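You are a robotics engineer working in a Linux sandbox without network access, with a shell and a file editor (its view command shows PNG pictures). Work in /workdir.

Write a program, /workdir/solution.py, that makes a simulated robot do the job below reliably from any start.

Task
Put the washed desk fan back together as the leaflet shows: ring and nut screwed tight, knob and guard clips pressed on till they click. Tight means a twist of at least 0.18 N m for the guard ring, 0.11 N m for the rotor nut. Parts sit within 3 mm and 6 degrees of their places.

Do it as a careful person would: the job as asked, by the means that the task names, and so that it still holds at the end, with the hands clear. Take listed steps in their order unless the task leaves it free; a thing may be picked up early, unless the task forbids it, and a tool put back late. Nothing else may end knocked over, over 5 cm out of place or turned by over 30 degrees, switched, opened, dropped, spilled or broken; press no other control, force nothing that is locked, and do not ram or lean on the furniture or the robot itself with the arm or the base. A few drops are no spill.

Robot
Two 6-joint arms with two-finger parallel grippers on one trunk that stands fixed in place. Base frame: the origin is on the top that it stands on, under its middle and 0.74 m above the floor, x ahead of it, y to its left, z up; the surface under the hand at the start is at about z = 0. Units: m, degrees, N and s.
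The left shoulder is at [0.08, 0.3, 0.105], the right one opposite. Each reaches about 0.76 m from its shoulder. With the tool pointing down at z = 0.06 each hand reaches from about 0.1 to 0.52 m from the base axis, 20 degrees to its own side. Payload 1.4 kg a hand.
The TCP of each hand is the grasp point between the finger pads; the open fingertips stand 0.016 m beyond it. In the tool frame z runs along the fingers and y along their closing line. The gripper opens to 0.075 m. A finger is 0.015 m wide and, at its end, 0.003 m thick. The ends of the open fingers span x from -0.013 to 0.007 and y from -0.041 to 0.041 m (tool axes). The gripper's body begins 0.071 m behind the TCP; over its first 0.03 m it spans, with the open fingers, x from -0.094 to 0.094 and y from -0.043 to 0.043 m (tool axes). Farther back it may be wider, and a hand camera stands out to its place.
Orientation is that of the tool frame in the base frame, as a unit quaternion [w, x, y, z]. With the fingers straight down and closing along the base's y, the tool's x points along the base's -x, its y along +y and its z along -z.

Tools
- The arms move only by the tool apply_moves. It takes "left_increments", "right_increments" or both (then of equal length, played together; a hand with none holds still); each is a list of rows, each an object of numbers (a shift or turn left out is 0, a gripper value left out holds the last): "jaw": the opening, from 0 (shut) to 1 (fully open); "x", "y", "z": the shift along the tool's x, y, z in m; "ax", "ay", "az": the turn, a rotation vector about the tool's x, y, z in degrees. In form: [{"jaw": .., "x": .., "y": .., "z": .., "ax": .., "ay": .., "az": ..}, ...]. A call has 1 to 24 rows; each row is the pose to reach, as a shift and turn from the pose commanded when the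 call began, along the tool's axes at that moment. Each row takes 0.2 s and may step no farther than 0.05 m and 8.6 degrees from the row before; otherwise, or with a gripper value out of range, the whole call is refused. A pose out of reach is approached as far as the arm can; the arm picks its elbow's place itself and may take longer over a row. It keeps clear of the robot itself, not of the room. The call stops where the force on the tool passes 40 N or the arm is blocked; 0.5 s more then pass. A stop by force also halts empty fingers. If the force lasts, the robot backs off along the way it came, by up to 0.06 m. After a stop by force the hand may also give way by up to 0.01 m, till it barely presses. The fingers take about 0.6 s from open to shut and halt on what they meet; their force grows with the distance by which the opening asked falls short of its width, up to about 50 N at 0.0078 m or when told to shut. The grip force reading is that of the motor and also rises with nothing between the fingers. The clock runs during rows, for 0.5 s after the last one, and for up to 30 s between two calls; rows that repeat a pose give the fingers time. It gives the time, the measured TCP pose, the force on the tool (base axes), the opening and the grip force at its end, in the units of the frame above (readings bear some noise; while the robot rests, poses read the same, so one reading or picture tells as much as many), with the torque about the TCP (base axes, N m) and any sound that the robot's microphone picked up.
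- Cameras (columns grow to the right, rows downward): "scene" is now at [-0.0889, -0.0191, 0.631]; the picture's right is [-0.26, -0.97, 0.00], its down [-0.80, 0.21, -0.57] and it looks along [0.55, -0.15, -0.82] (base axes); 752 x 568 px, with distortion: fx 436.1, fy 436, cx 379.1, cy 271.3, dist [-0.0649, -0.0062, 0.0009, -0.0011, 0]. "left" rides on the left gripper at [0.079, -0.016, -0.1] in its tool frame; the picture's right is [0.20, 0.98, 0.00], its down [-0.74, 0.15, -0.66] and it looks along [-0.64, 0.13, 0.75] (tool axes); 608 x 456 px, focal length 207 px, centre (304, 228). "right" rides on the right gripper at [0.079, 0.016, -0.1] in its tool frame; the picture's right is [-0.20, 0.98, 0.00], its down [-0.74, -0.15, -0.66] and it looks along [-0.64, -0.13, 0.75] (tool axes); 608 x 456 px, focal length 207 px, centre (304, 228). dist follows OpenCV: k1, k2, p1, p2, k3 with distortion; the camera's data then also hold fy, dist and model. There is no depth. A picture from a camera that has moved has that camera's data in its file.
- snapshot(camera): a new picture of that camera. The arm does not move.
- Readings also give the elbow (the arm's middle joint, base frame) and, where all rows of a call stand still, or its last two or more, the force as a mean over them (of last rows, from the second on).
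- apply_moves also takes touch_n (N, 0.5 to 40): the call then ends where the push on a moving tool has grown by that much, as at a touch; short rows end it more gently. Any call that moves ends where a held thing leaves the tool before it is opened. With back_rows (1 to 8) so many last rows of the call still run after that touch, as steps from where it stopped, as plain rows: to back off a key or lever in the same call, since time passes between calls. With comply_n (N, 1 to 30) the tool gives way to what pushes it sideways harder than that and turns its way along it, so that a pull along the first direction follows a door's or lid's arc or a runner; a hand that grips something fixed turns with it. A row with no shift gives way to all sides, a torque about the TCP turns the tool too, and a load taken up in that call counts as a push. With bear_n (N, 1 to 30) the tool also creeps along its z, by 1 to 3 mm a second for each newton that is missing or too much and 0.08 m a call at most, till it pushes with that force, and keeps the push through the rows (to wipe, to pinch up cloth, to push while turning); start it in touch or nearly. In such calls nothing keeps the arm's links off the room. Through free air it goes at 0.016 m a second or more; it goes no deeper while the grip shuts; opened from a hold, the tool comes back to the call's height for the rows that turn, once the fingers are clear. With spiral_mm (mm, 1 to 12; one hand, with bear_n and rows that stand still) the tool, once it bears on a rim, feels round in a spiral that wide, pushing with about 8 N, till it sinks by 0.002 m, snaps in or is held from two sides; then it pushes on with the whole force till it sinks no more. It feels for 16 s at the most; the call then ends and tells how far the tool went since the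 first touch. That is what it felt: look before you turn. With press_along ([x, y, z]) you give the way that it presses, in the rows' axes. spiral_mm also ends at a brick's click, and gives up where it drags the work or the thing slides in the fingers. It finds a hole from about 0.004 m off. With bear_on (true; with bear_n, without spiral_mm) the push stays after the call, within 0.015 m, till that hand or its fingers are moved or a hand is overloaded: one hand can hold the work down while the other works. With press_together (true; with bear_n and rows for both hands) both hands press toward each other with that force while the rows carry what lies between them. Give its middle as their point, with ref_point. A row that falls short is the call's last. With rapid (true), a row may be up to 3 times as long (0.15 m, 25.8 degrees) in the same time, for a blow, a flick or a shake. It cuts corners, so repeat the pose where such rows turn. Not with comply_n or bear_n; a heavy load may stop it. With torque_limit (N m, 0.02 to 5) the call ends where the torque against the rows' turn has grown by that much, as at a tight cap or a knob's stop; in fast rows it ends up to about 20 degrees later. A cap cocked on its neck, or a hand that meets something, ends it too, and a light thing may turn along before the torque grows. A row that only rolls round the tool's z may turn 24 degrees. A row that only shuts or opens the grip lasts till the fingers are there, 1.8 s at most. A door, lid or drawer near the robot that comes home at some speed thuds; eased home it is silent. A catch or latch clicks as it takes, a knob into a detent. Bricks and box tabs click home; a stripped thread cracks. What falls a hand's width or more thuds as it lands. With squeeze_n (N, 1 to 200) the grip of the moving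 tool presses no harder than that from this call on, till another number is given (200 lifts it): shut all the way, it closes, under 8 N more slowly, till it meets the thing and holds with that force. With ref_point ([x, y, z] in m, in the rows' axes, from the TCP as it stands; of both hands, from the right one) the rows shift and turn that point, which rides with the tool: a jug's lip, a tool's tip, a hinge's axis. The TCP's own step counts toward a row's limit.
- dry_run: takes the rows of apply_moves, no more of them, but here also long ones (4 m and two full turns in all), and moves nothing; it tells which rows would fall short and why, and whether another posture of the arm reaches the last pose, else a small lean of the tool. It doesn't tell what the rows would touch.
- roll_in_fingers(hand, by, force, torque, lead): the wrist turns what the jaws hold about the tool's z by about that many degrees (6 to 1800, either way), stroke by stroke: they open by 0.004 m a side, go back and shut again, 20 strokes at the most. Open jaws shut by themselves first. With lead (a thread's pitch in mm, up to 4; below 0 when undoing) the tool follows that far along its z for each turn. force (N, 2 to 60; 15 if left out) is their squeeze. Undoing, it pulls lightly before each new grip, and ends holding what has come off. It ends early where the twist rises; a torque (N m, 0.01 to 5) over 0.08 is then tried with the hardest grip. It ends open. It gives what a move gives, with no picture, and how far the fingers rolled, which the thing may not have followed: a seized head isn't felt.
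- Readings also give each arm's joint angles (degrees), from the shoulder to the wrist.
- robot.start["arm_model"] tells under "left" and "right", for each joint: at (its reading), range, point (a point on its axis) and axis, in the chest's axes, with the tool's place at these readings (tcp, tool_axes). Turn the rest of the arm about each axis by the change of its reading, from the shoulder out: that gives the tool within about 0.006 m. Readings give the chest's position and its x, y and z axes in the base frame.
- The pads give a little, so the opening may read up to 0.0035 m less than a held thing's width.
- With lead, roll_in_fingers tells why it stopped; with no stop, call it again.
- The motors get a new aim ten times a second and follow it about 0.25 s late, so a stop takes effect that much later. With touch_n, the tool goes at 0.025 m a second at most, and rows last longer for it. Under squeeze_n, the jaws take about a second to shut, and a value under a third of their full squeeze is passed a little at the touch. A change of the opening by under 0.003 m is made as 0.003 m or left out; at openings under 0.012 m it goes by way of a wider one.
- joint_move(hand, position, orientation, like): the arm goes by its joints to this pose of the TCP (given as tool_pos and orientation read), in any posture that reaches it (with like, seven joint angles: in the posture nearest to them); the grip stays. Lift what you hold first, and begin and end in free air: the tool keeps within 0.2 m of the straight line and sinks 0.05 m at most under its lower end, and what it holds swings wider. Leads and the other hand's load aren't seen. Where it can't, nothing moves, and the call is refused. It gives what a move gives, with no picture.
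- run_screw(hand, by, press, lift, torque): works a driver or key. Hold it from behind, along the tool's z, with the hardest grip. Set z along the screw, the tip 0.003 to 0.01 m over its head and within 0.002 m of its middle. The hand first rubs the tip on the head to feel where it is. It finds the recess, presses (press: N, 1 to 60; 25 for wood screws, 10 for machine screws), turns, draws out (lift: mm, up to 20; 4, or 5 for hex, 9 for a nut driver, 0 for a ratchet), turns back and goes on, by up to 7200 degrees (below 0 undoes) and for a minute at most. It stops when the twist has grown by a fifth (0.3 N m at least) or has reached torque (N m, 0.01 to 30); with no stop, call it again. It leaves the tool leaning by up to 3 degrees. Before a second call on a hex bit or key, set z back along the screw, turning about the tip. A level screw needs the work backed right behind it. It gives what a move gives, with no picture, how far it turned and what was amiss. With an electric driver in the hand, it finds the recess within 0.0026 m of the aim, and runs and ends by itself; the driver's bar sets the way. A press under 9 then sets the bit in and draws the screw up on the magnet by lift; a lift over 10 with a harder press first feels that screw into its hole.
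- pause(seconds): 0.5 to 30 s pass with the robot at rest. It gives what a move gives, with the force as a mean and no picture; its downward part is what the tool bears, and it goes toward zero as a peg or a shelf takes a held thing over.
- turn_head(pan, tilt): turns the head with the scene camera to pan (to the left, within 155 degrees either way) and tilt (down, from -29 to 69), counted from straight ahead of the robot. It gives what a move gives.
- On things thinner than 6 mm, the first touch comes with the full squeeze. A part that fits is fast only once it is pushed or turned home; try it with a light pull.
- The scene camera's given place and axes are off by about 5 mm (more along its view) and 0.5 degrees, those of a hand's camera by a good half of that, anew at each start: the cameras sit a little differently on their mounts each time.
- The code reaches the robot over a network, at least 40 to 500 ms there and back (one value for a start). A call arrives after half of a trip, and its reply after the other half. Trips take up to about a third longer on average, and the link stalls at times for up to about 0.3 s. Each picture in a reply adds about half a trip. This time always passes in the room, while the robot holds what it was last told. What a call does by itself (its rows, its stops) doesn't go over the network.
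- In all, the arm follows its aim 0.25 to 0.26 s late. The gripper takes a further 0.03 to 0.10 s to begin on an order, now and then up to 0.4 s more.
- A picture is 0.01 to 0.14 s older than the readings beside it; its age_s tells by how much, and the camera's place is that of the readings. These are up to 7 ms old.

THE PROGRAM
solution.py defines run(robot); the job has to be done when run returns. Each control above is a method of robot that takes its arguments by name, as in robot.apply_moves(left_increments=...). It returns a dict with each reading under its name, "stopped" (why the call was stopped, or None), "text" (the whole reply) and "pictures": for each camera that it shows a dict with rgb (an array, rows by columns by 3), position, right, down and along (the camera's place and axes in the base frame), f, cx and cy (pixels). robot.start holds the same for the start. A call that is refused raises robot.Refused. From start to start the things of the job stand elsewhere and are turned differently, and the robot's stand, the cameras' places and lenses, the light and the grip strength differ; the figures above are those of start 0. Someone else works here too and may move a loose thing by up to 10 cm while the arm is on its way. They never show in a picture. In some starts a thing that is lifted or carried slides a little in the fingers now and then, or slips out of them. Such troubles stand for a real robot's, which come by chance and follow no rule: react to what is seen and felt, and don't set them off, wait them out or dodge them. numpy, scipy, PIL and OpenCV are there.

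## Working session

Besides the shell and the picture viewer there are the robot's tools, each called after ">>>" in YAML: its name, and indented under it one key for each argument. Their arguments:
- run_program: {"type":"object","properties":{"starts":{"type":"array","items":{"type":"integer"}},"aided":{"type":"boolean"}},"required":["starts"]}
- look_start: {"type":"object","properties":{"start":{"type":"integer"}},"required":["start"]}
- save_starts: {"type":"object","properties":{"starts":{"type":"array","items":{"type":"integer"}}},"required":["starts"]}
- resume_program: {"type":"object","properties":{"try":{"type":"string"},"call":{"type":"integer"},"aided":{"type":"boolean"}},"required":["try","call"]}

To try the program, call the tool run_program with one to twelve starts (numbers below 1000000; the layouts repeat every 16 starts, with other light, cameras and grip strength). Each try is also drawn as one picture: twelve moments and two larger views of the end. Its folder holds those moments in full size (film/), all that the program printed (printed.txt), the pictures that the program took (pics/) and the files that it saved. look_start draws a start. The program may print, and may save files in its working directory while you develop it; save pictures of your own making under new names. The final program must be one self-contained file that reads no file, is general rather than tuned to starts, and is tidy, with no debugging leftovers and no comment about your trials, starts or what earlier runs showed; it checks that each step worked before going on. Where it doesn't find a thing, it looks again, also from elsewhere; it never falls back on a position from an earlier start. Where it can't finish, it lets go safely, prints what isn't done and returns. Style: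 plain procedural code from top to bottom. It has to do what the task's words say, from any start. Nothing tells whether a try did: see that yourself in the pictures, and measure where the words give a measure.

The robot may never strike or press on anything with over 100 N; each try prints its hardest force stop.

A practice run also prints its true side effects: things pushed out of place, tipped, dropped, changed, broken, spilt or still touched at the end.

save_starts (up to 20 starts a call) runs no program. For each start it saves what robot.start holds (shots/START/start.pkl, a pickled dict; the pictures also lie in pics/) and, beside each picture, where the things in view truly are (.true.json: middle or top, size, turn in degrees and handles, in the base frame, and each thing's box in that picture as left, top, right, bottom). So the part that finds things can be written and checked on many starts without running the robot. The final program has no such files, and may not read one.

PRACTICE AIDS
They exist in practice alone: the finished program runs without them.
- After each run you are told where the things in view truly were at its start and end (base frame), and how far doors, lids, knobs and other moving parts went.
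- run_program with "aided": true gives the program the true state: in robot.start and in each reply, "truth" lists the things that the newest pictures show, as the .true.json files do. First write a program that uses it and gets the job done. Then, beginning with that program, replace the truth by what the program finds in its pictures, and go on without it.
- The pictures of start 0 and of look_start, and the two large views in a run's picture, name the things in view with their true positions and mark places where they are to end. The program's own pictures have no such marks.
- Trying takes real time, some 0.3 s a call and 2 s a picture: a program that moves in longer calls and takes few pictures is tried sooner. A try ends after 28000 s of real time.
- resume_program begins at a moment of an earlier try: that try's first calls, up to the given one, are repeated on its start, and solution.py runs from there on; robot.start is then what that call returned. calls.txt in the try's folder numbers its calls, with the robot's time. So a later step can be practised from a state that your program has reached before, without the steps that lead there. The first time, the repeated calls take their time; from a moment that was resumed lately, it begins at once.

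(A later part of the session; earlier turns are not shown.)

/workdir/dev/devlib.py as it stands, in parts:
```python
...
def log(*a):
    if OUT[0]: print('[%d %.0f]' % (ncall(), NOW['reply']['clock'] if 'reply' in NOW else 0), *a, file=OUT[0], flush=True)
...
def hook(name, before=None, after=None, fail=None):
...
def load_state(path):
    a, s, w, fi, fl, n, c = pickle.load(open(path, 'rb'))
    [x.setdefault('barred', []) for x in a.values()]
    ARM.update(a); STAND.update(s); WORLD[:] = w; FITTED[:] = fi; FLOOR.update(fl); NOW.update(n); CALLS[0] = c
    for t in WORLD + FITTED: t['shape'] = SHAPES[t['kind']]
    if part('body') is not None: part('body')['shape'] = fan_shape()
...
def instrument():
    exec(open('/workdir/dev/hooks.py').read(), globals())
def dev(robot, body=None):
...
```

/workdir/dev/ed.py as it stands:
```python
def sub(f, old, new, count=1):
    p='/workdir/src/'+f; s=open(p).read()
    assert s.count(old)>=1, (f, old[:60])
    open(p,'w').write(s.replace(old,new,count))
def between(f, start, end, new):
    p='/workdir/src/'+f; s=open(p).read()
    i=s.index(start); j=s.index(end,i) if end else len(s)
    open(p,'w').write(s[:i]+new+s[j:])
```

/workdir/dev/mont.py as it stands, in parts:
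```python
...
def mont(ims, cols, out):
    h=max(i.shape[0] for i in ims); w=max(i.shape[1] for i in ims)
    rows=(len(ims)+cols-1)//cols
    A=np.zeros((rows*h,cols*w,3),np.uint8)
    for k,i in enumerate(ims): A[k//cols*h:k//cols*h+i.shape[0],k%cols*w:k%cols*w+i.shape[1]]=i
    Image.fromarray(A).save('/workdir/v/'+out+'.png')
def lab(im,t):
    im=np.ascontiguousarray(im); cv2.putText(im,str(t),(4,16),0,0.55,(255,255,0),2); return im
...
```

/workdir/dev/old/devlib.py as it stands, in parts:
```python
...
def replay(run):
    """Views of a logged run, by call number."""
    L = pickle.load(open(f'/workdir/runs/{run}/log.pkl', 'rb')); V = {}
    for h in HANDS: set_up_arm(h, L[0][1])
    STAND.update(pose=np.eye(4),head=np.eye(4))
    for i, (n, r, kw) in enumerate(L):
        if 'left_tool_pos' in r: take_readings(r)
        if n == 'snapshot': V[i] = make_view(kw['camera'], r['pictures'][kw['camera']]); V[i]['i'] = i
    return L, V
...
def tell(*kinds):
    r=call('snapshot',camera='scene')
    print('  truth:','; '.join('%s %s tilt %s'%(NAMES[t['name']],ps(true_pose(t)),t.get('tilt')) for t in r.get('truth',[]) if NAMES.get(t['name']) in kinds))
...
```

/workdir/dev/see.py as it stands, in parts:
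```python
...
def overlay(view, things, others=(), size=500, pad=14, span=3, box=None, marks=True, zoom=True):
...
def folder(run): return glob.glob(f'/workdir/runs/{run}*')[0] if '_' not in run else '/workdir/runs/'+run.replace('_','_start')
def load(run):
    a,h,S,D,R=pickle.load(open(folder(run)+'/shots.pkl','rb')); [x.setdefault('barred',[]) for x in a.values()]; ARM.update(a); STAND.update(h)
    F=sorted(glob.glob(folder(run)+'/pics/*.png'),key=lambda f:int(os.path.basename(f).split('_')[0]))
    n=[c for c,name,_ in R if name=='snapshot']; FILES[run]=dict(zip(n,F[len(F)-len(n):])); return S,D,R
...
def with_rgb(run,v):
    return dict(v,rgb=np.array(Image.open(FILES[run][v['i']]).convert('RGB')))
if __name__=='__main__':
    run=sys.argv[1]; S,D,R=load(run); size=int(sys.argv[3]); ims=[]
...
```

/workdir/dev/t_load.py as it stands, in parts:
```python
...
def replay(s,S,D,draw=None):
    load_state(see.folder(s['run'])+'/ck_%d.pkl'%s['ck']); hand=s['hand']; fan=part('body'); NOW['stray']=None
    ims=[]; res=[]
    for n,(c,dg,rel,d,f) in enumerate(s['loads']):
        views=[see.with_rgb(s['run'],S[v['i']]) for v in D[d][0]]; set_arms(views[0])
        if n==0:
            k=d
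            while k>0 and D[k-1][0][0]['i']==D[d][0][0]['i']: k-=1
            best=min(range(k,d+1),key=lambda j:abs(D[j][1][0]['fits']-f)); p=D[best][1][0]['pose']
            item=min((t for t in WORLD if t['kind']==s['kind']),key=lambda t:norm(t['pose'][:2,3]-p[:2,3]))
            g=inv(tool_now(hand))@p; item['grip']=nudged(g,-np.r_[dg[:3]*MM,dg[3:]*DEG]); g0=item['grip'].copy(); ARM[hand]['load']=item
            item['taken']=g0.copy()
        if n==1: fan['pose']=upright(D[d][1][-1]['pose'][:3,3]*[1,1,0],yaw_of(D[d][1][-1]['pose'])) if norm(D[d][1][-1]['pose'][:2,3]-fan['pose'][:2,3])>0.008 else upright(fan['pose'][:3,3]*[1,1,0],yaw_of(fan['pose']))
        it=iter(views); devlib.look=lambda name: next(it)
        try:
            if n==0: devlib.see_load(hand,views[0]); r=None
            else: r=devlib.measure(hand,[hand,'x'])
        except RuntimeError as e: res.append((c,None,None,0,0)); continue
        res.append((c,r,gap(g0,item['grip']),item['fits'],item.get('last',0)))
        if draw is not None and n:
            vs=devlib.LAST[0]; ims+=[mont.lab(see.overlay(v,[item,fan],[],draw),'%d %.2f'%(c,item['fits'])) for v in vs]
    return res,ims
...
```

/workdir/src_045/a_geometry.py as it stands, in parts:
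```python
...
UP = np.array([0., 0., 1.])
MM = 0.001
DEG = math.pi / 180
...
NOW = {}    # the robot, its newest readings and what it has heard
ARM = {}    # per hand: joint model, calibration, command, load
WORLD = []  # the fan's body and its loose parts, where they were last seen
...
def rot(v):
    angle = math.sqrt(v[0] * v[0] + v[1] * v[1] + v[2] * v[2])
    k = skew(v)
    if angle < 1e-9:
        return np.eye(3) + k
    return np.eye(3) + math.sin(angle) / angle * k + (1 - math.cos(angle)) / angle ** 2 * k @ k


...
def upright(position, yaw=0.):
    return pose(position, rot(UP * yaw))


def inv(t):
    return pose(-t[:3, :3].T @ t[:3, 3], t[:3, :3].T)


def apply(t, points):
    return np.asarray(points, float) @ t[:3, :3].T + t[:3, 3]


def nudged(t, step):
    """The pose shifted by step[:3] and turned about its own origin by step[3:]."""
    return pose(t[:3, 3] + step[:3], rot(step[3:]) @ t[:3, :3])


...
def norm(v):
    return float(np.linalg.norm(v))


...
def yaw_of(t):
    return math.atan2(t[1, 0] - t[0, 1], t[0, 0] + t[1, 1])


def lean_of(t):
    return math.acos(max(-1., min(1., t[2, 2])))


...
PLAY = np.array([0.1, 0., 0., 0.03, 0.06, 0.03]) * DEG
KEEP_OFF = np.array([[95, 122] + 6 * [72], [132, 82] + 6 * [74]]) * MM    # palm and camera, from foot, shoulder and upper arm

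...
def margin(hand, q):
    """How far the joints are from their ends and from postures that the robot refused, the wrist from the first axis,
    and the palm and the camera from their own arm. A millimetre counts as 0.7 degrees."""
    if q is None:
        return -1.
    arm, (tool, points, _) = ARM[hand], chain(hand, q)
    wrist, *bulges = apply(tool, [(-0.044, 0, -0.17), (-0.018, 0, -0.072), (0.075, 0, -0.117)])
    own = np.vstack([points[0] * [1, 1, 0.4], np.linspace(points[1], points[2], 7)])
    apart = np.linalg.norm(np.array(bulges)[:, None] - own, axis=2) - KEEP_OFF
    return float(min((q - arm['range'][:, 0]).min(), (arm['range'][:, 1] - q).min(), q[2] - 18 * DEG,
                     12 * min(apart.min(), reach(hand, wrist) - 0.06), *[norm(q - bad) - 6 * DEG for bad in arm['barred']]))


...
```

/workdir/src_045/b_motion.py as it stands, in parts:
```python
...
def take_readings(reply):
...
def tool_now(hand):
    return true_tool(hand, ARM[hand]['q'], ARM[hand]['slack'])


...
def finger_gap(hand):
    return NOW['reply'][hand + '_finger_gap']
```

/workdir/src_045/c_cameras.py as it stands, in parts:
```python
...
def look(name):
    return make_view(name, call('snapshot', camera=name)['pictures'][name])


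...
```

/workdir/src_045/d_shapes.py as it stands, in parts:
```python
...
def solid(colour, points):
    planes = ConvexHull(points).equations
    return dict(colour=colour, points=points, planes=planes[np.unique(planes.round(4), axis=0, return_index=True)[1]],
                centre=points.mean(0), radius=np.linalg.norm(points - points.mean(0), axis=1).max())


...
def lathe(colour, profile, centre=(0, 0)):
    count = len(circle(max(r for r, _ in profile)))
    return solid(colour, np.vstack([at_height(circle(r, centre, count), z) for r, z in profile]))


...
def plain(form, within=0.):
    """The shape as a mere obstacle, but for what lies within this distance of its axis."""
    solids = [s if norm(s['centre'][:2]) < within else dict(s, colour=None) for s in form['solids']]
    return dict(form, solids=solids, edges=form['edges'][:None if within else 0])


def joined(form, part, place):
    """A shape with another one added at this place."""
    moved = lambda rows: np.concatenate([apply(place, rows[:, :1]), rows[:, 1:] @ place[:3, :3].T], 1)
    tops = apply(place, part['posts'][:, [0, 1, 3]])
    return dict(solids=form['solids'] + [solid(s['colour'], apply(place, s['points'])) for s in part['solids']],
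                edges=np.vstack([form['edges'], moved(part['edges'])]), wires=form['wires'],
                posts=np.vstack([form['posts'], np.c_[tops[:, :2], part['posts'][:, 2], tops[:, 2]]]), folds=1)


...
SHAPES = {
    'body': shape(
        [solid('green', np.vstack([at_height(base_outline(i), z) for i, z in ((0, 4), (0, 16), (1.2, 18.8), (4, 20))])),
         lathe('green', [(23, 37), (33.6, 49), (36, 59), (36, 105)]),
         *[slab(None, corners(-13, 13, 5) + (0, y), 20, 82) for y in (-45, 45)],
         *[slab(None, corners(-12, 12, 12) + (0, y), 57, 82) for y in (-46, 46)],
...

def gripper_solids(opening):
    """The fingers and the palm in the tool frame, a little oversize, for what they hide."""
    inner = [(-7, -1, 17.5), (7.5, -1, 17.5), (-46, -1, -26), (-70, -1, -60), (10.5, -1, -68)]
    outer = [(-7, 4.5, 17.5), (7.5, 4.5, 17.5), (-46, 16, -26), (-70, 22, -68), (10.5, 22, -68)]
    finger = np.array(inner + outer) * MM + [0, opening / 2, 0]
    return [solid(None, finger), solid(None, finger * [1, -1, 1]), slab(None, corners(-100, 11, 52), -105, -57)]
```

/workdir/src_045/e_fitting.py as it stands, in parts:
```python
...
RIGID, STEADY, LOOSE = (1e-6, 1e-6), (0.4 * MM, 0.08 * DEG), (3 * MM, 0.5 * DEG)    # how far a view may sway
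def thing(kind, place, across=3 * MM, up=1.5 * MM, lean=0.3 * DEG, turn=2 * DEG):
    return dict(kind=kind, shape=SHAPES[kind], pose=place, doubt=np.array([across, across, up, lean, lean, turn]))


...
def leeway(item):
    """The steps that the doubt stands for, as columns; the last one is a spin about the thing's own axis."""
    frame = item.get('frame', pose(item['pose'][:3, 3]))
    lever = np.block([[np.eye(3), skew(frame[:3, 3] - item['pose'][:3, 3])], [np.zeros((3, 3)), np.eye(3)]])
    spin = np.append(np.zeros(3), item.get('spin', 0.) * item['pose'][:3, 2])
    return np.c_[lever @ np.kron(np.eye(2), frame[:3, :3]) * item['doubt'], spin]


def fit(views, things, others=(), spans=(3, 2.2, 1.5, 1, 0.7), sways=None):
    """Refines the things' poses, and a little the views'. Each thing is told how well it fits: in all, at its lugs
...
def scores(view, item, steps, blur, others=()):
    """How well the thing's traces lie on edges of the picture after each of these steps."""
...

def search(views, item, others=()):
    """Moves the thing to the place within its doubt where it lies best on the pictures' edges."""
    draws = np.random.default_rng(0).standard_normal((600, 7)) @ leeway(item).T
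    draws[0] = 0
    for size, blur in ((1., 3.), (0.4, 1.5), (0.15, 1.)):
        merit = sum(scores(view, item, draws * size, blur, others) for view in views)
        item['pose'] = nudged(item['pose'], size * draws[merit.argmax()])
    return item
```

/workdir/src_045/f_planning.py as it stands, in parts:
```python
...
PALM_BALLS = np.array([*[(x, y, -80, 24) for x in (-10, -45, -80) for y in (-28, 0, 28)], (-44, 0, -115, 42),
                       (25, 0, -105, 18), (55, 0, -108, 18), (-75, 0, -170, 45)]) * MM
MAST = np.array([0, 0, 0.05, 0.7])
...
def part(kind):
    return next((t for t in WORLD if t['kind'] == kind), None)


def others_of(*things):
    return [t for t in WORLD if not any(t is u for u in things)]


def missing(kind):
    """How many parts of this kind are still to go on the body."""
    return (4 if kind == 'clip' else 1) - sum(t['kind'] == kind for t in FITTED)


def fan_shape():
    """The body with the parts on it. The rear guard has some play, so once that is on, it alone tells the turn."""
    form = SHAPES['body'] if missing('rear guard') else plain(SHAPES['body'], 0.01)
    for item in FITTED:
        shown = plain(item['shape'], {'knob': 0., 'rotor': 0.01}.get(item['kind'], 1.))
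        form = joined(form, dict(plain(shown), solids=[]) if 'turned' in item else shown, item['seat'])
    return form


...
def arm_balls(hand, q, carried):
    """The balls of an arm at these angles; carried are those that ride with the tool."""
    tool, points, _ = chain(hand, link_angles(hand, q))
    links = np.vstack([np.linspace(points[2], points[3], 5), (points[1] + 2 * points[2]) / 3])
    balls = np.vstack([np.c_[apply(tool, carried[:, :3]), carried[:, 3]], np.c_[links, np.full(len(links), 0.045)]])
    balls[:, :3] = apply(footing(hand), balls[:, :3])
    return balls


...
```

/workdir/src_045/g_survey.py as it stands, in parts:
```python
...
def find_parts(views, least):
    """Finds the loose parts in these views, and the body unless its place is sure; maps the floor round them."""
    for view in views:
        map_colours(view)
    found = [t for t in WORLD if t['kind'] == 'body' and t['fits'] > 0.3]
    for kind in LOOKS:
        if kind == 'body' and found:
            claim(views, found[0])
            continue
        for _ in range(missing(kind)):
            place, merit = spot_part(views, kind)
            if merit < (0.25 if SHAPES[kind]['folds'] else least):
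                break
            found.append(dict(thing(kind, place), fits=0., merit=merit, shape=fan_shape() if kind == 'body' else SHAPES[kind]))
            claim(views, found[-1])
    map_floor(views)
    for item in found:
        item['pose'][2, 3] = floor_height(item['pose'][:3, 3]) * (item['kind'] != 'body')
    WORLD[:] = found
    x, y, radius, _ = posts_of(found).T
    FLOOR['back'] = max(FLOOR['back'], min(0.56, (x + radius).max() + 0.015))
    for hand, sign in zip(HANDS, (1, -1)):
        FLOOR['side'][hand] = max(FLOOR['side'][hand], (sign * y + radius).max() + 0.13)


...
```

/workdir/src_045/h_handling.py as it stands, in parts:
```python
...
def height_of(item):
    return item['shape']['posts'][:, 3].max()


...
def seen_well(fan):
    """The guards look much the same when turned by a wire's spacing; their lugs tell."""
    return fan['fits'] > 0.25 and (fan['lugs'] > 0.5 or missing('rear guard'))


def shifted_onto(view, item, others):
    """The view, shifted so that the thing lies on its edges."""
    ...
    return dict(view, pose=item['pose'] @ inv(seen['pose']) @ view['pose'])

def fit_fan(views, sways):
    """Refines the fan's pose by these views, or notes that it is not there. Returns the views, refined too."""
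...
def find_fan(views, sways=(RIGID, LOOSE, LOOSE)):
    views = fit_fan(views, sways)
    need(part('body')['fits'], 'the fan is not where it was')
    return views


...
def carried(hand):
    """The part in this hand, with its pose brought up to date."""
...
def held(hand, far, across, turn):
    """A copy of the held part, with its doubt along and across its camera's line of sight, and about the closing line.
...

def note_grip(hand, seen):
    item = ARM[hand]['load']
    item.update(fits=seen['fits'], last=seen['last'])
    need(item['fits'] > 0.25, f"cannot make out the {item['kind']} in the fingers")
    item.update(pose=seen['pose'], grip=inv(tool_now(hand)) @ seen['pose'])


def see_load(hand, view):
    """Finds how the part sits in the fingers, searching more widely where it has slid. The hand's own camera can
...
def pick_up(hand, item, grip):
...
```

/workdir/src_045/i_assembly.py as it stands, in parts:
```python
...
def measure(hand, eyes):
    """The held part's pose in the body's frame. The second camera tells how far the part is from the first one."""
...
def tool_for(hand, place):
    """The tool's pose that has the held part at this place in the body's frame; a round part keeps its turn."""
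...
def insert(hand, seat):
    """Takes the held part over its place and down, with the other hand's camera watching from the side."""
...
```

```bash
cd /workdir && grep -h -A1 "take .* rotor" runs/04[2-5]*/log.txt | grep -v "^--" | cut -c1-100 | paste - - | awk '{print $4,$6,$8,"|",$0}' | cut -c1-200 | awk '{printf "%s %s %s ", $1,$2,$3; for(i=18;i<=NF;i++) printf "%s ",$i; print ""}'; grep -n "slid\|slip\|moved" runs/045*/printed.txt | head
```

```text
right f0.77 32.2 ] d63 [297 573] load rotor f0.67 dgrip [-0.9 0.8 0.9 0.5 0.1 3. ] d64 
right f0.68 32.2 d88 [333 720] load rotor f0.36 dgrip [-3.5 0.4 -2.3 -0.3 1.3 0.5] d91 
right f0.69 32.2 d100 [390 855] load rotor f0.40 dgrip [-4.1 0.4 -1.5 -0.3 0.8 0.5] d103 
right f0.69 32.2 -0.44] d109 [432 952] load rotor f0.32 dgrip [-1.5 1.1 -1. -0.9 3.9 1. ] d112 
right f0.74 34.8 d73 [304 599] load rotor f0.66 dgrip [ 0.5 0.8 0.5 -0.5 0.2 0.3] d74 
right f0.76 34.4 -0.68] d95 [343 661] load rotor f0.67 dgrip [ 0.2 0.8 0.2 0.1 -0.2 -0.2] d96 
right f0.79 34.6 d71 [287 506] load rotor f0.73 dgrip [ 0.5 0.2 0.3 -0.1 -0. 0.2] d72 
right f0.78 33.1 d72 [294 585] load rotor f0.71 dgrip [-0.1 0.2 0.4 -0.4 0. -0.6] d73 
right f0.78 34.7 d164 [345 620] load rotor f0.76 dgrip [ 0.2 0.5 0.3 -0.2 -0.1 0.1] d165 
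right f0.71 33.3 -0.15] d189 [336 622] load rotor f0.63 dgrip [ 0.8 -0.3 0.3 1.1 0.5 1.9] d191 
right f0.72 33.6 d279 [416 737] >> apply_moves stopped in row 7 (right hand): the held thing left the tool; the commande 
right f0.74 33.6 d283 [451 800] load rotor f0.61 dgrip [ 0.6 -0. 0. 0.5 0.8 1.2] d285 
right f0.76 33.4 -0.25] d146 [301 670] load rotor f0.74 dgrip [ 0.1 0.7 0.3 -0.4 0.1 0.1] d147 
right f0.74 32.8 d191 [334 635] load rotor f0.46 dgrip [-1.3 0.6 -0.9 6.2 0.2 9.6] d194 
right f0.80 34.3 d194 [332 642] load rotor f0.74 dgrip [ 0.2 0.7 0.2 -0.4 -0. 0.2] d195 
runs/045_start157/printed.txt:1:Setback: the ring has been moved.
runs/045_start157/printed.txt:2:Setback: the clip has been moved.
runs/045_start157/printed.txt:3:Setback: it found no way there; nothing moved.
```

```bash
cd /workdir && cat > /tmp/e1.py <<'E'
import sys; sys.path.insert(0,'/workdir/dev')
from ed import *
# arm model: the wrist's motor stands out ahead of the forearm
sub('f_planning.py', """(25, 0, -105, 18), (55, 0, -108, 18), (-75, 0, -170, 45)]) * MM""", """(25, 0, -105, 18), (55, 0, -108, 18)]) * MM""")
sub('f_planning.py', """    links = np.vstack([np.linspace(points[2], points[3], 5), (points[1] + 2 * points[2]) / 3])
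""", """    wrist = apply(tool, WRIST)
    links = np.vstack([np.linspace(points[2], points[3], 5), np.linspace(points[1], points[2], 4)[1:3],
                       wrist, wrist + 1.5 * (points[4] - wrist)])
""")
sub('a_geometry.py', """KEEP_OFF =""", """WRIST = (-0.044, 0, -0.17)                                   # in the tool frame
KEEP_OFF =""")
sub('a_geometry.py', """apply(tool, [(-0.044, 0, -0.17), (-0.018""", """apply(tool, [WRIST, (-0.018""")
# shapes
sub('d_shapes.py', """    return dict(solids=form['solids'] + [solid(s['colour'], apply(place, s['points'])) for s in part['solids']],
                edges=np.vstack([form['edges'], moved(part['edges'])]), wires=form['wires'],
""", """    return dict(solids=form['solids'] + [solid(s['colour'], apply(place, s['points'])) for s in part['solids']],
                edges=np.vstack([form['edges'], moved(part['edges'])]), wires=np.vstack([form['wires'], moved(part['wires'])]),
""")
sub('d_shapes.py', """    return dict(form, solids=solids, edges=form['edges'][:None if within else 0])""",
"""    return dict(form, solids=solids, edges=form['edges'][:None if within else 0], wires=form['wires'][:0])""")
sub('d_shapes.py', """

def gripper_solids(""", """DOME = lathe(None, [(84, 0), (84, 10), (78.5, 22), (30, 30)])    # fills the front guard, whose wires blur what lies behind


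def gripper_solids(""")
sub('f_planning.py', """        form = joined(form, dict(plain(shown), solids=[]) if 'turned' in item else shown, item['seat'])
""", """        if item['kind'] == 'front guard':
            shown.update(solids=shown['solids'] + [DOME], wires=item['shape']['wires'])
        form = joined(form, dict(plain(shown), solids=[]) if 'turned' in item else shown, item['seat'])
""")
sub('e_fitting.py', """    return dict(kind=kind, shape=SHAPES[kind], pose=place, doubt=np.array([across, across, up, lean, lean, turn]))""",
"""    return dict(kind=kind, shape=SHAPES[kind], pose=place, doubt=np.array([across, across, up, lean, lean, turn]), fits=0.)""")
sub('g_survey.py', "dict(thing(kind, place), fits=0., merit=merit,", "dict(thing(kind, place), merit=merit,")
between('e_fitting.py', 'def search(', None, '''def search(views, item, others=(), seed=0):
    """Moves the thing to the place within its doubt where it lies best on the pictures' edges."""
    draws = np.random.default_rng(seed).standard_normal((1200, 7)) @ leeway(item).T
    draws[0] = 0
    for size, blur, count in ((1., 3., 1200), (0.4, 1.5, 600), (0.15, 1., 600)):
        merit = sum(scores(view, item, draws[:count] * size, blur, others) for view in views)
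        item['pose'] = nudged(item['pose'], size * draws[merit.argmax()])
    return item
''')
E
python /tmp/e1.py && sed -n '/^SHAPES/,/^def gripper/p' src/d_shapes.py | tail -8
cat > dev/t_meas.py <<'E'
# replays the measure sequences of logged aided runs with the present code, against the truth:  t_meas.py kinds RUN[:takecall]...
import sys,re,os; sys.path.insert(0,'/workdir/dev')
import devlib
from devlib import *
import see, mont
def sequences(run):
    f=see.folder(run); ck=None; out=[]; cur=None
    for l in open(f+'/log.txt'):
        if not l.startswith('['): continue
        c=int(l[1:l.index(' ')])
        if ' CK ' in l: ck=c; cur=None
        m=re.search(r'\] take (left|right) (.*?) f.* d(\d+)',l)
        if m: cur=dict(run=run,ck=ck,hand=m[1],kind=m[2],call=c,d=int(m[3]),loads=[]); out.append(cur)
        m=re.search(r'load .*? f([\d.]+) dgrip \[(.*?)\].* d(\d+)',l)
        if m and cur:
            e=re.search(r'rel \((.*?) \| (.*?)\) w([\d.]+) .*ERR (\S+) (\S+) (\S+) tilt (\S+)',l); truth=None
            if e:
                p=np.array(e[1].split(),float); a=np.radians(np.array(e[2].split(),float)); h=SHAPES[cur['kind']]['posts'][:,3].max()*500
                err=np.array([e[4],e[5],e[6]],float); truth=(p+h*np.array([a[1],-a[0],1])-err,err,float(e[7]),float(e[3]))
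            cur['loads'].append((c,int(m[3]),truth))
        if 'TROUBLE' in l and 'fan is not' not in l: cur=None
    return [s for s in out if len(s['loads'])>1]
def set_arms(v):
    NOW['reply']={'clock':0}
    for h,(q,s,g) in v['arms'].items(): ARM[h].update(q=q,slack=s); NOW['reply'][h+'_finger_gap']=g
def replay(s,S,D,R,draw=None):
    load_state(see.folder(s['run'])+'/ck_%d.pkl'%s['ck']); hand=s['hand']; fan=part('body'); NOW['stray']=None
    ims=[]; res=[]
    p=D[s['d']][1][0]['pose']
    item=min((t for t in WORLD if t['kind']==s['kind']),key=lambda t:norm(t['pose'][:2,3]-p[:2,3])); item['pose']=p
    for c,n,r in R:
        if s['call']-8<=c<=s['call'] and hand+'_tool_pos' in r: take_readings(r)
    item['grip']=inv(tool_now(hand))@p
    if not GRIPS[s['kind']][0]:
        axis=item['grip'][:3,2]; item['grip'][:3,:3]=rot(np.cross(axis,axis*[1,0,1]))@item['grip'][:3,:3]; item['grip'][1,3]-=apply(item['grip'],UP*height_of(item)/2)[1]
    ARM[hand]['load']=item; fan['pose']=upright(fan['pose'][:3,3]*[1,1,0],yaw_of(fan['pose']))
    for n,(c,d,truth) in enumerate(s['loads']):
        views=[see.with_rgb(s['run'],S[i]) for i in ((c-1,c) if c-1 in S else (c,))]; set_arms(views[0])
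        it=iter(views); devlib.look=lambda name: next(it)
        try:
            if len(views)==1: devlib.see_load(hand,views[0]); r=None
            else: r=devlib.measure(hand,[hand,'x'])
        except RuntimeError as e: res.append((c,'lost: %s'%e)); continue
        if r is not None and truth is not None:
            res.append((c,apply(r,UP*height_of(item)/2)*1e3-truth[0],lean_of(item['pose'])/DEG-truth[2],item['fits'],item['last'],fan['fits'],fan['lugs'],truth))
        if draw is not None:
            ims+=[mont.lab(see.overlay(v,[item,fan] if r is not None else [item],[],draw,zoom=not os.environ.get('WIDE')),'%d %.2f'%(c,item['fits'])) for v in devlib.LAST[0]]
    return res,ims
devlib.LAST=[None]; _fits=[]
devlib.hook('fit',after=lambda vs,views,things,*a,**k:_fits.append((vs,things)))
def _after(r,hand,*a,**k):
    item=ARM[hand]['load']; devlib.LAST[0]=next(vs for vs,t in _fits[::-1] if t[0]['pose'] is item['pose']); _fits.clear()
devlib.hook('note_grip',after=_after)
if __name__=='__main__':
    kinds=sys.argv[1].split(','); draw=int(os.environ.get('DRAW',0)) or None; allims=[]
    for run in sys.argv[2:]:
        run,*only=run.split(':'); S,D,R=see.load(run)
        for s in sequences(run):
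            if s['kind'].split()[0] not in kinds or only and str(s['call']) not in only: continue
            t0=time.time(); res,ims=replay(s,S,D,R,draw); allims+=ims[:int(os.environ.get('N',12))]
            ok=[r for r in res if len(r)>2]
            if not ok: print(run,s['call'],res); continue
            E=np.array([r[1] for r in ok]); O=np.array([r[7][1] for r in ok]); n=np.linalg.norm(E,axis=1)
            print('%s %4d %-5s n%2d lost %d | err mean %4.1f %4.1f %4.1f max %.1f sd %.1f tilt %2.0f (old max %.1f sd %.1f) | f %.2f w %.2f/%.2f (old %.2f) fan %.2f l %.2f | %.1fs'%(run,s['call'],s['kind'][:5],len(ok),len(res)-len(ok),*E.mean(0),n.max(),norm(E.std(0)),max(abs(r[2]) for r in ok),np.linalg.norm(O,axis=1).max(),norm(O.std(0)),min(r[3] for r in ok),min(r[4] for r in ok),np.median([r[4] for r in ok]),np.median([r[7][3] for r in ok]),min(r[5] for r in ok),min(r[6] for r in ok),(time.time()-t0)/len(res)),flush=True)
            if os.environ.get('V'):
                for r in res: print('   ',r[0],*([r[1].round(1),'tilt %.0f f %.2f w %.2f fan %.2f l %.2f'%r[2:7]] if len(r)>2 else r[1:]))
    if draw: mont.mont(allims,int(os.environ.get('COLS',8)),'a')
E
export OMP_NUM_THREADS=1 OPENBLAS_NUM_THREADS=1
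(python dev/t_meas.py clip 045_157 045_158 > /tmp/a.txt 2>&1 & python dev/t_meas.py clip 045_159 045_167 045_170 > /tmp/b.txt 2>&1; wait); cat /tmp/a.txt /tmp/b.txt
```

```text
        [spokes((32, 31.3), (77, 23.9), 7), spokes((87.5, 11), (82.8, 18), 2), hoop(80, 23.8)], folds=4),
    'clip': shape([lathe('green', [(7.1, 0), (7.1, 13.5), (5, 15)])], [edge(circle(7.1), 13.5), *washer(7.1, 3.2)],
                  [(0, 0, 7.5, 15)]),
}
DOME = lathe(None, [(84, 0), (84, 10), (78.5, 22), (30, 30)])    # fills the front guard, whose wires blur what lies behind


def gripper_solids(opening):
045_157  696 clip  n 3 lost 0 | err mean  0.7  2.3 -0.0 max 2.7 sd 0.4 tilt  2 (old max 2.4 sd 0.4) | f 0.79 w 0.60/0.75 (old 0.80) fan 0.72 l 0.68 | 0.9s
045_157  739 clip  n 3 lost 0 | err mean -1.4 -0.2 -0.1 max 1.8 sd 0.6 tilt  1 (old max 7.8 sd 3.6) | f 0.69 w 0.73/0.92 (old 0.58) fan 0.66 l 0.69 | 0.5s
045_157  779 clip  n16 lost 0 | err mean -1.6  1.5 -0.6 max 5.7 sd 1.5 tilt 10 (old max 10.2 sd 2.0) | f 0.47 w 0.30/0.43 (old 0.47) fan 0.61 l 0.60 | 1.2s
045_157  955 clip  n 3 lost 0 | err mean -1.4  0.9 -0.0 max 2.1 sd 0.5 tilt  1 (old max 2.3 sd 0.5) | f 0.80 w 0.96/0.97 (old 0.97) fan 0.64 l 0.66 | 0.8s
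045_158  688 clip  n 3 lost 0 | err mean  0.1 -1.1 -0.1 max 1.4 sd 0.5 tilt  2 (old max 1.3 sd 0.5) | f 0.79 w 0.80/0.80 (old 0.80) fan 0.73 l 0.69 | 0.7s
045_158  726 clip  n 6 lost 0 | err mean  0.4  1.4 -0.0 max 5.1 sd 2.9 tilt  8 (old max 5.4 sd 2.7) | f 0.52 w 0.20/0.45 (old 0.46) fan 0.62 l 0.69 | 1.3s
045_158  787 clip  n 5 lost 0 | err mean -0.9 -1.7  0.2 max 2.6 sd 0.8 tilt  1 (old max 2.4 sd 0.5) | f 0.78 w 0.50/0.55 (old 0.60) fan 0.71 l 0.74 | 1.2s
045_158  842 clip  n 3 lost 0 | err mean -0.7 -0.7 -0.3 max 1.9 sd 0.8 tilt  1 (old max 3.1 sd 1.2) | f 0.69 w 0.75/0.76 (old 0.78) fan 0.68 l 0.53 | 1.1s
045_159  626 clip  n 4 lost 0 | err mean  0.5  0.9  0.0 max 1.4 sd 0.5 tilt  1 (old max 1.4 sd 0.4) | f 0.79 w 0.93/0.96 (old 0.98) fan 0.63 l 0.74 | 0.7s
045_159  671 clip  n 3 lost 0 | err mean -1.3  0.9 -0.4 max 1.7 sd 0.4 tilt  1 (old max 1.7 sd 0.5) | f 0.86 w 0.80/0.90 (old 0.85) fan 0.72 l 0.70 | 0.6s
045_159  711 clip  n10 lost 0 | err mean  2.2  2.0 -0.1 max 8.8 sd 4.0 tilt  9 (old max 9.4 sd 3.4) | f 0.55 w 0.00/0.46 (old 0.50) fan 0.60 l 0.67 | 1.2s
045_159  836 clip  n 4 lost 0 | err mean -0.6  1.1 -0.7 max 2.3 sd 0.7 tilt  3 (old max 18.4 sd 6.6) | f 0.73 w 0.50/0.73 (old 0.17) fan 0.62 l 0.55 | 2.2s
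045_159  916 clip  n 1 lost 0 | err mean -0.5  0.9 -0.4 max 1.0 sd 0.0 tilt  0 (old max 8.1 sd 0.0) | f 0.92 w 0.80/0.80 (old 0.13) fan 0.66 l 0.63 | 1.2s
045_159 985 []
045_159 1046 clip  n 3 lost 0 | err mean  0.1  0.8  0.1 max 1.0 sd 0.4 tilt  0 (old max 19.0 sd 5.9) | f 0.95 w 0.45/0.70 (old 0.18) fan 0.64 l 0.67 | 1.4s
045_159 1124 clip  n 1 lost 0 | err mean  0.1  1.2 -0.4 max 1.2 sd 0.0 tilt  1 (old max 7.5 sd 0.0) | f 0.84 w 0.45/0.45 (old 0.15) fan 0.66 l 0.62 | 2.2s
045_159 1190 []
045_167  592 clip  n 4 lost 0 | err mean -0.7  0.1 -0.2 max 1.1 sd 0.4 tilt  2 (old max 1.0 sd 0.4) | f 0.90 w 0.80/0.88 (old 0.90) fan 0.70 l 0.76 | 0.7s
045_167  637 clip  n 5 lost 0 | err mean -0.7 -0.9  0.0 max 1.5 sd 0.5 tilt  2 (old max 1.4 sd 0.6) | f 0.68 w 0.15/0.65 (old 0.70) fan 0.66 l 0.73 | 1.1s
045_167  688 clip  n 4 lost 0 | err mean  0.4  0.5 -0.0 max 1.1 sd 0.6 tilt  1 (old max 1.1 sd 0.7) | f 0.74 w 0.65/0.85 (old 0.85) fan 0.66 l 0.59 | 1.4s
045_167  759 clip  n 1 lost 3 | err mean -0.7  0.9 -0.0 max 1.1 sd 0.0 tilt  0 (old max 0.9 sd 0.0) | f 0.98 w 0.96/0.96 (old 0.92) fan 0.62 l 0.60 | 1.7s
045_170  585 clip  n 3 lost 0 | err mean  2.0  0.9 -0.0 max 2.5 sd 0.4 tilt  1 (old max 2.4 sd 0.3) | f 0.84 w 0.96/0.99 (old 0.99) fan 0.66 l 0.75 | 0.7s
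045_170  619 clip  n 5 lost 0 | err mean  1.1 -0.9  0.1 max 5.2 sd 2.4 tilt  8 (old max 4.8 sd 1.9) | f 0.77 w 0.44/0.95 (old 1.00) fan 0.61 l 0.61 | 0.8s
045_170  713 clip  n 4 lost 0 | err mean  1.6  0.5 -0.2 max 2.0 sd 0.5 tilt  0 (old max 1.4 sd 0.5) | f 0.85 w 0.97/0.99 (old 0.98) fan 0.63 l 0.64 | 0.7s
045_170  806 clip  n 5 lost 0 | err mean  0.5  0.5 -0.6 max 1.5 sd 0.6 tilt 11 (old max 1.6 sd 0.8) | f 0.72 w 0.55/1.00 (old 1.00) fan 0.62 l 0.72 | 0.6s
```

```bash
cd /workdir && cat > /tmp/e2.py <<'E'
import sys; sys.path.insert(0,'/workdir/dev')
from ed import *
between('h_handling.py', 'def seen_well(', 'def shifted_onto(', '')
between('h_handling.py', 'def fit_fan(', 'def find_fan(', '''def fit_fan(views, sways):
    """Refines the fan's pose by these views, or notes that it is not there. Returns the views, refined too.

    The guards look much the same when turned by a wire's spacing; their lugs tell."""
    fan, guesses, guarded = part('body'), [], not missing('rear guard')
    firm = [view for view, sway in zip(views, sways) if sway != LOOSE]
    for k, (across, turn) in enumerate(((2, 0), (6, 0), (6, -10), (6, 10), (6, -20), (6, 20), (6, -30), (18, 0))):
        doubt = np.array([across * MM] * 2 + [2 * MM, 0.3 * DEG, 0.3 * DEG, (3 if k else 1) * DEG])
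        guess = dict(fan, pose=fan['pose'] @ upright((0, 0, 0), turn * DEG), doubt=doubt)
        fit(firm, [search(firm, guess, others_of(fan))], others_of(fan), spans=(3, 1.5), sways=[RIGID] * len(firm))
        moved = [shifted_onto(view, guess, others_of(fan)) if sway == LOOSE else view for view, sway in zip(views, sways)]
        refined = fit(moved, [guess], others_of(fan), spans=(2.2, 1.5, 1, 0.7), sways=sways)
        guesses.append((guess['fits'] + guarded * guess['lugs'] - 0.04 * min(k, 2) ** 2, -k, guess, refined))
        if guess['fits'] > 0.45 and (guess['lugs'] > 0.55 or not guarded):
            break
    _, _, best, refined = max(guesses)
    fan.update(best if best['fits'] > 0.3 else dict(fits=0.))
    return refined


''')
between('h_handling.py', 'def see_load(', 'def pick_up(', '''def see_load(hand, view):
    """Finds how the part sits in the fingers, searching more widely where it has slid. The hand's own camera can
    hardly tell how far off the part is, so that stays as it was."""
    item, guesses = carried(hand), []
    for k, wide in enumerate((1., 1., 2., 2., 2., 3., 3.)):
        guess = held(hand, 0.3 * MM, 2 * MM * wide, 2.5 * DEG * wide)
        if k:
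            search([view], guess, others_of(item), k)
        fit([view], [guess], others_of(item), spans=(4, 3, 2.2, 1.5, 1, 0.7), sways=[RIGID])
        guesses.append((guess['fits'] - 0.05 * min(k, 2), -k, guess))
        if guess['fits'] > 0.65 - 0.05 * min(k, 2):
            break
    note_grip(hand, max(guesses)[2])


''')
between('i_assembly.py', 'def measure(', 'def tool_for(', '''def measure(hand, eyes):
    """The held part's pose in the body's frame. The second camera tells how far the part is from the first one.
    Where the part is not seen as it was held, the search widens."""
    fan, item, guesses = part('body'), carried(hand), []
    views = find_fan([look(eye) for eye in eyes])
    fan['doubt'] = np.array([MM, MM, MM, 0.2 * DEG, 0.2 * DEG, 0.4 * DEG])
    for k, wide in enumerate((0., 1., 2., 2., 3., 3.)):
        guess, beside = held(hand, 1 * MM, 1 * MM, 1.5 * DEG), dict(fan)
        if k:
            guess['pose'] = search(views, held(hand, 2 * MM * wide, 1.3 * MM * wide, 3 * DEG * wide), others_of(item), k)['pose']
        fit(views, [guess, beside], others_of(item, fan), spans=(2.2, 1.5, 1, 0.7), sways=[RIGID, STEADY])
        moved = norm(gap(item['pose'], guess['pose']) / ([MM] * 3 + [2 * DEG] * 3))
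        guesses.append((guess['fits'] + guess['last'] - 0.025 * moved, -k, guess, beside))
        if max(guesses)[0] > (1.1 if item['shape']['folds'] else 1.45):
            break
    _, _, guess, beside = max(guesses)
    note_grip(hand, guess)
    fan['pose'] = beside['pose']
    return inv(fan['pose']) @ item['pose']


''')
between('e_fitting.py', "    share = lambda chosen", "        if not item['shape']['folds']:", '''    share = lambda chosen, usual=0.: (hit[chosen].sum() + usual * max(0, 20 - chosen.sum())) / max(20, chosen.sum())
    owner, seer, radius = note.T
    for k, item in enumerate(things):
        item.update(fits=share(owner == k), lugs=share((owner == k) & (radius > 0.094), 0.35),
                    last=share((owner == k) & (seer == len(views) - 1), 0.35))
''')
E
python /tmp/e2.py
export OMP_NUM_THREADS=1 OPENBLAS_NUM_THREADS=1
(python dev/t_meas.py clip 045_157 045_158 > /tmp/a.txt 2>&1 & python dev/t_meas.py clip 045_159 045_167 045_170 > /tmp/b.txt 2>&1; wait); cat /tmp/a.txt /tmp/b.txt
```

```text
045_157  696 clip  n 3 lost 0 | err mean  0.8  2.2  0.1 max 2.5 sd 0.3 tilt  1 (old max 2.4 sd 0.4) | f 0.80 w 0.72/0.81 (old 0.80) fan 0.72 l 0.69 | 0.6s
045_157  739 clip  n 3 lost 0 | err mean -1.5 -0.3 -0.1 max 1.8 sd 0.5 tilt  1 (old max 7.8 sd 3.6) | f 0.76 w 0.83/0.96 (old 0.58) fan 0.65 l 0.66 | 0.4s
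045_157  779 clip  n16 lost 0 | err mean -1.5  1.2  0.3 max 3.6 sd 1.0 tilt  7 (old max 10.2 sd 2.0) | f 0.57 w 0.49/0.85 (old 0.47) fan 0.62 l 0.55 | 0.8s
045_157  955 clip  n 3 lost 0 | err mean -1.3  0.4 -0.0 max 1.8 sd 0.5 tilt  1 (old max 2.3 sd 0.5) | f 0.79 w 0.92/0.92 (old 0.97) fan 0.64 l 0.66 | 0.8s
045_158  688 clip  n 3 lost 0 | err mean  0.0 -1.1 -0.1 max 1.3 sd 0.4 tilt  2 (old max 1.3 sd 0.5) | f 0.78 w 0.80/0.85 (old 0.80) fan 0.72 l 0.69 | 0.6s
045_158  726 clip  n 6 lost 0 | err mean  1.1 -0.4 -0.0 max 2.2 sd 0.9 tilt  7 (old max 5.4 sd 2.7) | f 0.54 w 0.44/0.62 (old 0.46) fan 0.62 l 0.69 | 1.5s
045_158  787 clip  n 5 lost 0 | err mean -0.7 -1.9  0.3 max 2.6 sd 0.6 tilt  5 (old max 2.4 sd 0.5) | f 0.77 w 0.61/0.68 (old 0.60) fan 0.71 l 0.74 | 0.8s
045_158  842 clip  n 3 lost 0 | err mean -0.7 -0.7 -0.3 max 1.9 sd 0.8 tilt  1 (old max 3.1 sd 1.2) | f 0.71 w 0.71/0.77 (old 0.78) fan 0.68 l 0.53 | 1.2s
045_159  626 clip  n 4 lost 0 | err mean  0.4  0.8  0.0 max 1.4 sd 0.5 tilt  1 (old max 1.4 sd 0.4) | f 0.80 w 0.89/0.97 (old 0.98) fan 0.63 l 0.74 | 0.6s
045_159  671 clip  n 3 lost 0 | err mean -1.2  0.8 -0.4 max 1.6 sd 0.4 tilt  0 (old max 1.7 sd 0.5) | f 0.86 w 0.85/0.87 (old 0.85) fan 0.72 l 0.70 | 0.6s
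045_159  711 clip  n10 lost 0 | err mean  0.9 -0.4  1.3 max 3.9 sd 1.5 tilt  9 (old max 9.4 sd 3.4) | f 0.46 w 0.38/0.81 (old 0.50) fan 0.61 l 0.67 | 1.1s
045_159  836 clip  n 4 lost 0 | err mean -0.5  1.0 -0.4 max 1.7 sd 0.6 tilt  4 (old max 18.4 sd 6.6) | f 0.83 w 0.75/0.84 (old 0.17) fan 0.60 l 0.55 | 1.1s
045_159  916 clip  n 1 lost 0 | err mean -0.3  1.0 -0.4 max 1.1 sd 0.0 tilt  1 (old max 8.1 sd 0.0) | f 0.92 w 0.85/0.85 (old 0.13) fan 0.66 l 0.63 | 1.1s
045_159 985 []
045_159 1046 clip  n 3 lost 0 | err mean -0.1  0.6  0.2 max 0.9 sd 0.5 tilt  0 (old max 19.0 sd 5.9) | f 0.95 w 0.57/0.71 (old 0.18) fan 0.64 l 0.67 | 0.7s
045_159 1124 clip  n 1 lost 0 | err mean  0.2  1.1 -0.5 max 1.2 sd 0.0 tilt  1 (old max 7.5 sd 0.0) | f 0.82 w 0.55/0.55 (old 0.15) fan 0.66 l 0.62 | 1.8s
045_159 1190 []
045_167  592 clip  n 4 lost 0 | err mean -0.7  0.1 -0.1 max 1.2 sd 0.4 tilt  2 (old max 1.0 sd 0.4) | f 0.88 w 0.83/0.93 (old 0.90) fan 0.70 l 0.77 | 0.6s
045_167  637 clip  n 5 lost 0 | err mean -0.7 -0.8  0.0 max 1.4 sd 0.5 tilt  1 (old max 1.4 sd 0.6) | f 0.68 w 0.36/0.69 (old 0.70) fan 0.66 l 0.73 | 1.1s
045_167  688 clip  n 4 lost 0 | err mean  0.3  0.5  0.1 max 1.0 sd 0.6 tilt  2 (old max 1.1 sd 0.7) | f 0.74 w 0.80/0.88 (old 0.85) fan 0.65 l 0.56 | 0.5s
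045_167  759 clip  n 4 lost 0 | err mean -1.0  1.0 -0.3 max 1.8 sd 0.5 tilt  0 (old max 1.2 sd 0.9) | f 0.84 w 0.76/0.87 (old 0.89) fan 0.62 l 0.40 | 1.7s
045_170  585 clip  n 3 lost 0 | err mean  2.0  0.9  0.0 max 2.6 sd 0.4 tilt  1 (old max 2.4 sd 0.3) | f 0.83 w 1.00/1.00 (old 0.99) fan 0.66 l 0.75 | 0.6s
045_170  619 clip  n 5 lost 0 | err mean  1.5  0.4 -0.0 max 2.0 sd 0.9 tilt  4 (old max 4.8 sd 1.9) | f 0.81 w 0.62/0.96 (old 1.00) fan 0.62 l 0.65 | 0.7s
045_170  713 clip  n 4 lost 0 | err mean  1.5  0.6 -0.2 max 2.0 sd 0.5 tilt  1 (old max 1.4 sd 0.5) | f 0.85 w 0.96/0.98 (old 0.98) fan 0.63 l 0.63 | 0.6s
045_170  806 clip  n 5 lost 0 | err mean  0.7  0.6 -0.5 max 1.5 sd 0.5 tilt  1 (old max 1.6 sd 0.8) | f 0.78 w 0.89/1.00 (old 1.00) fan 0.63 l 0.71 | 0.4s
```

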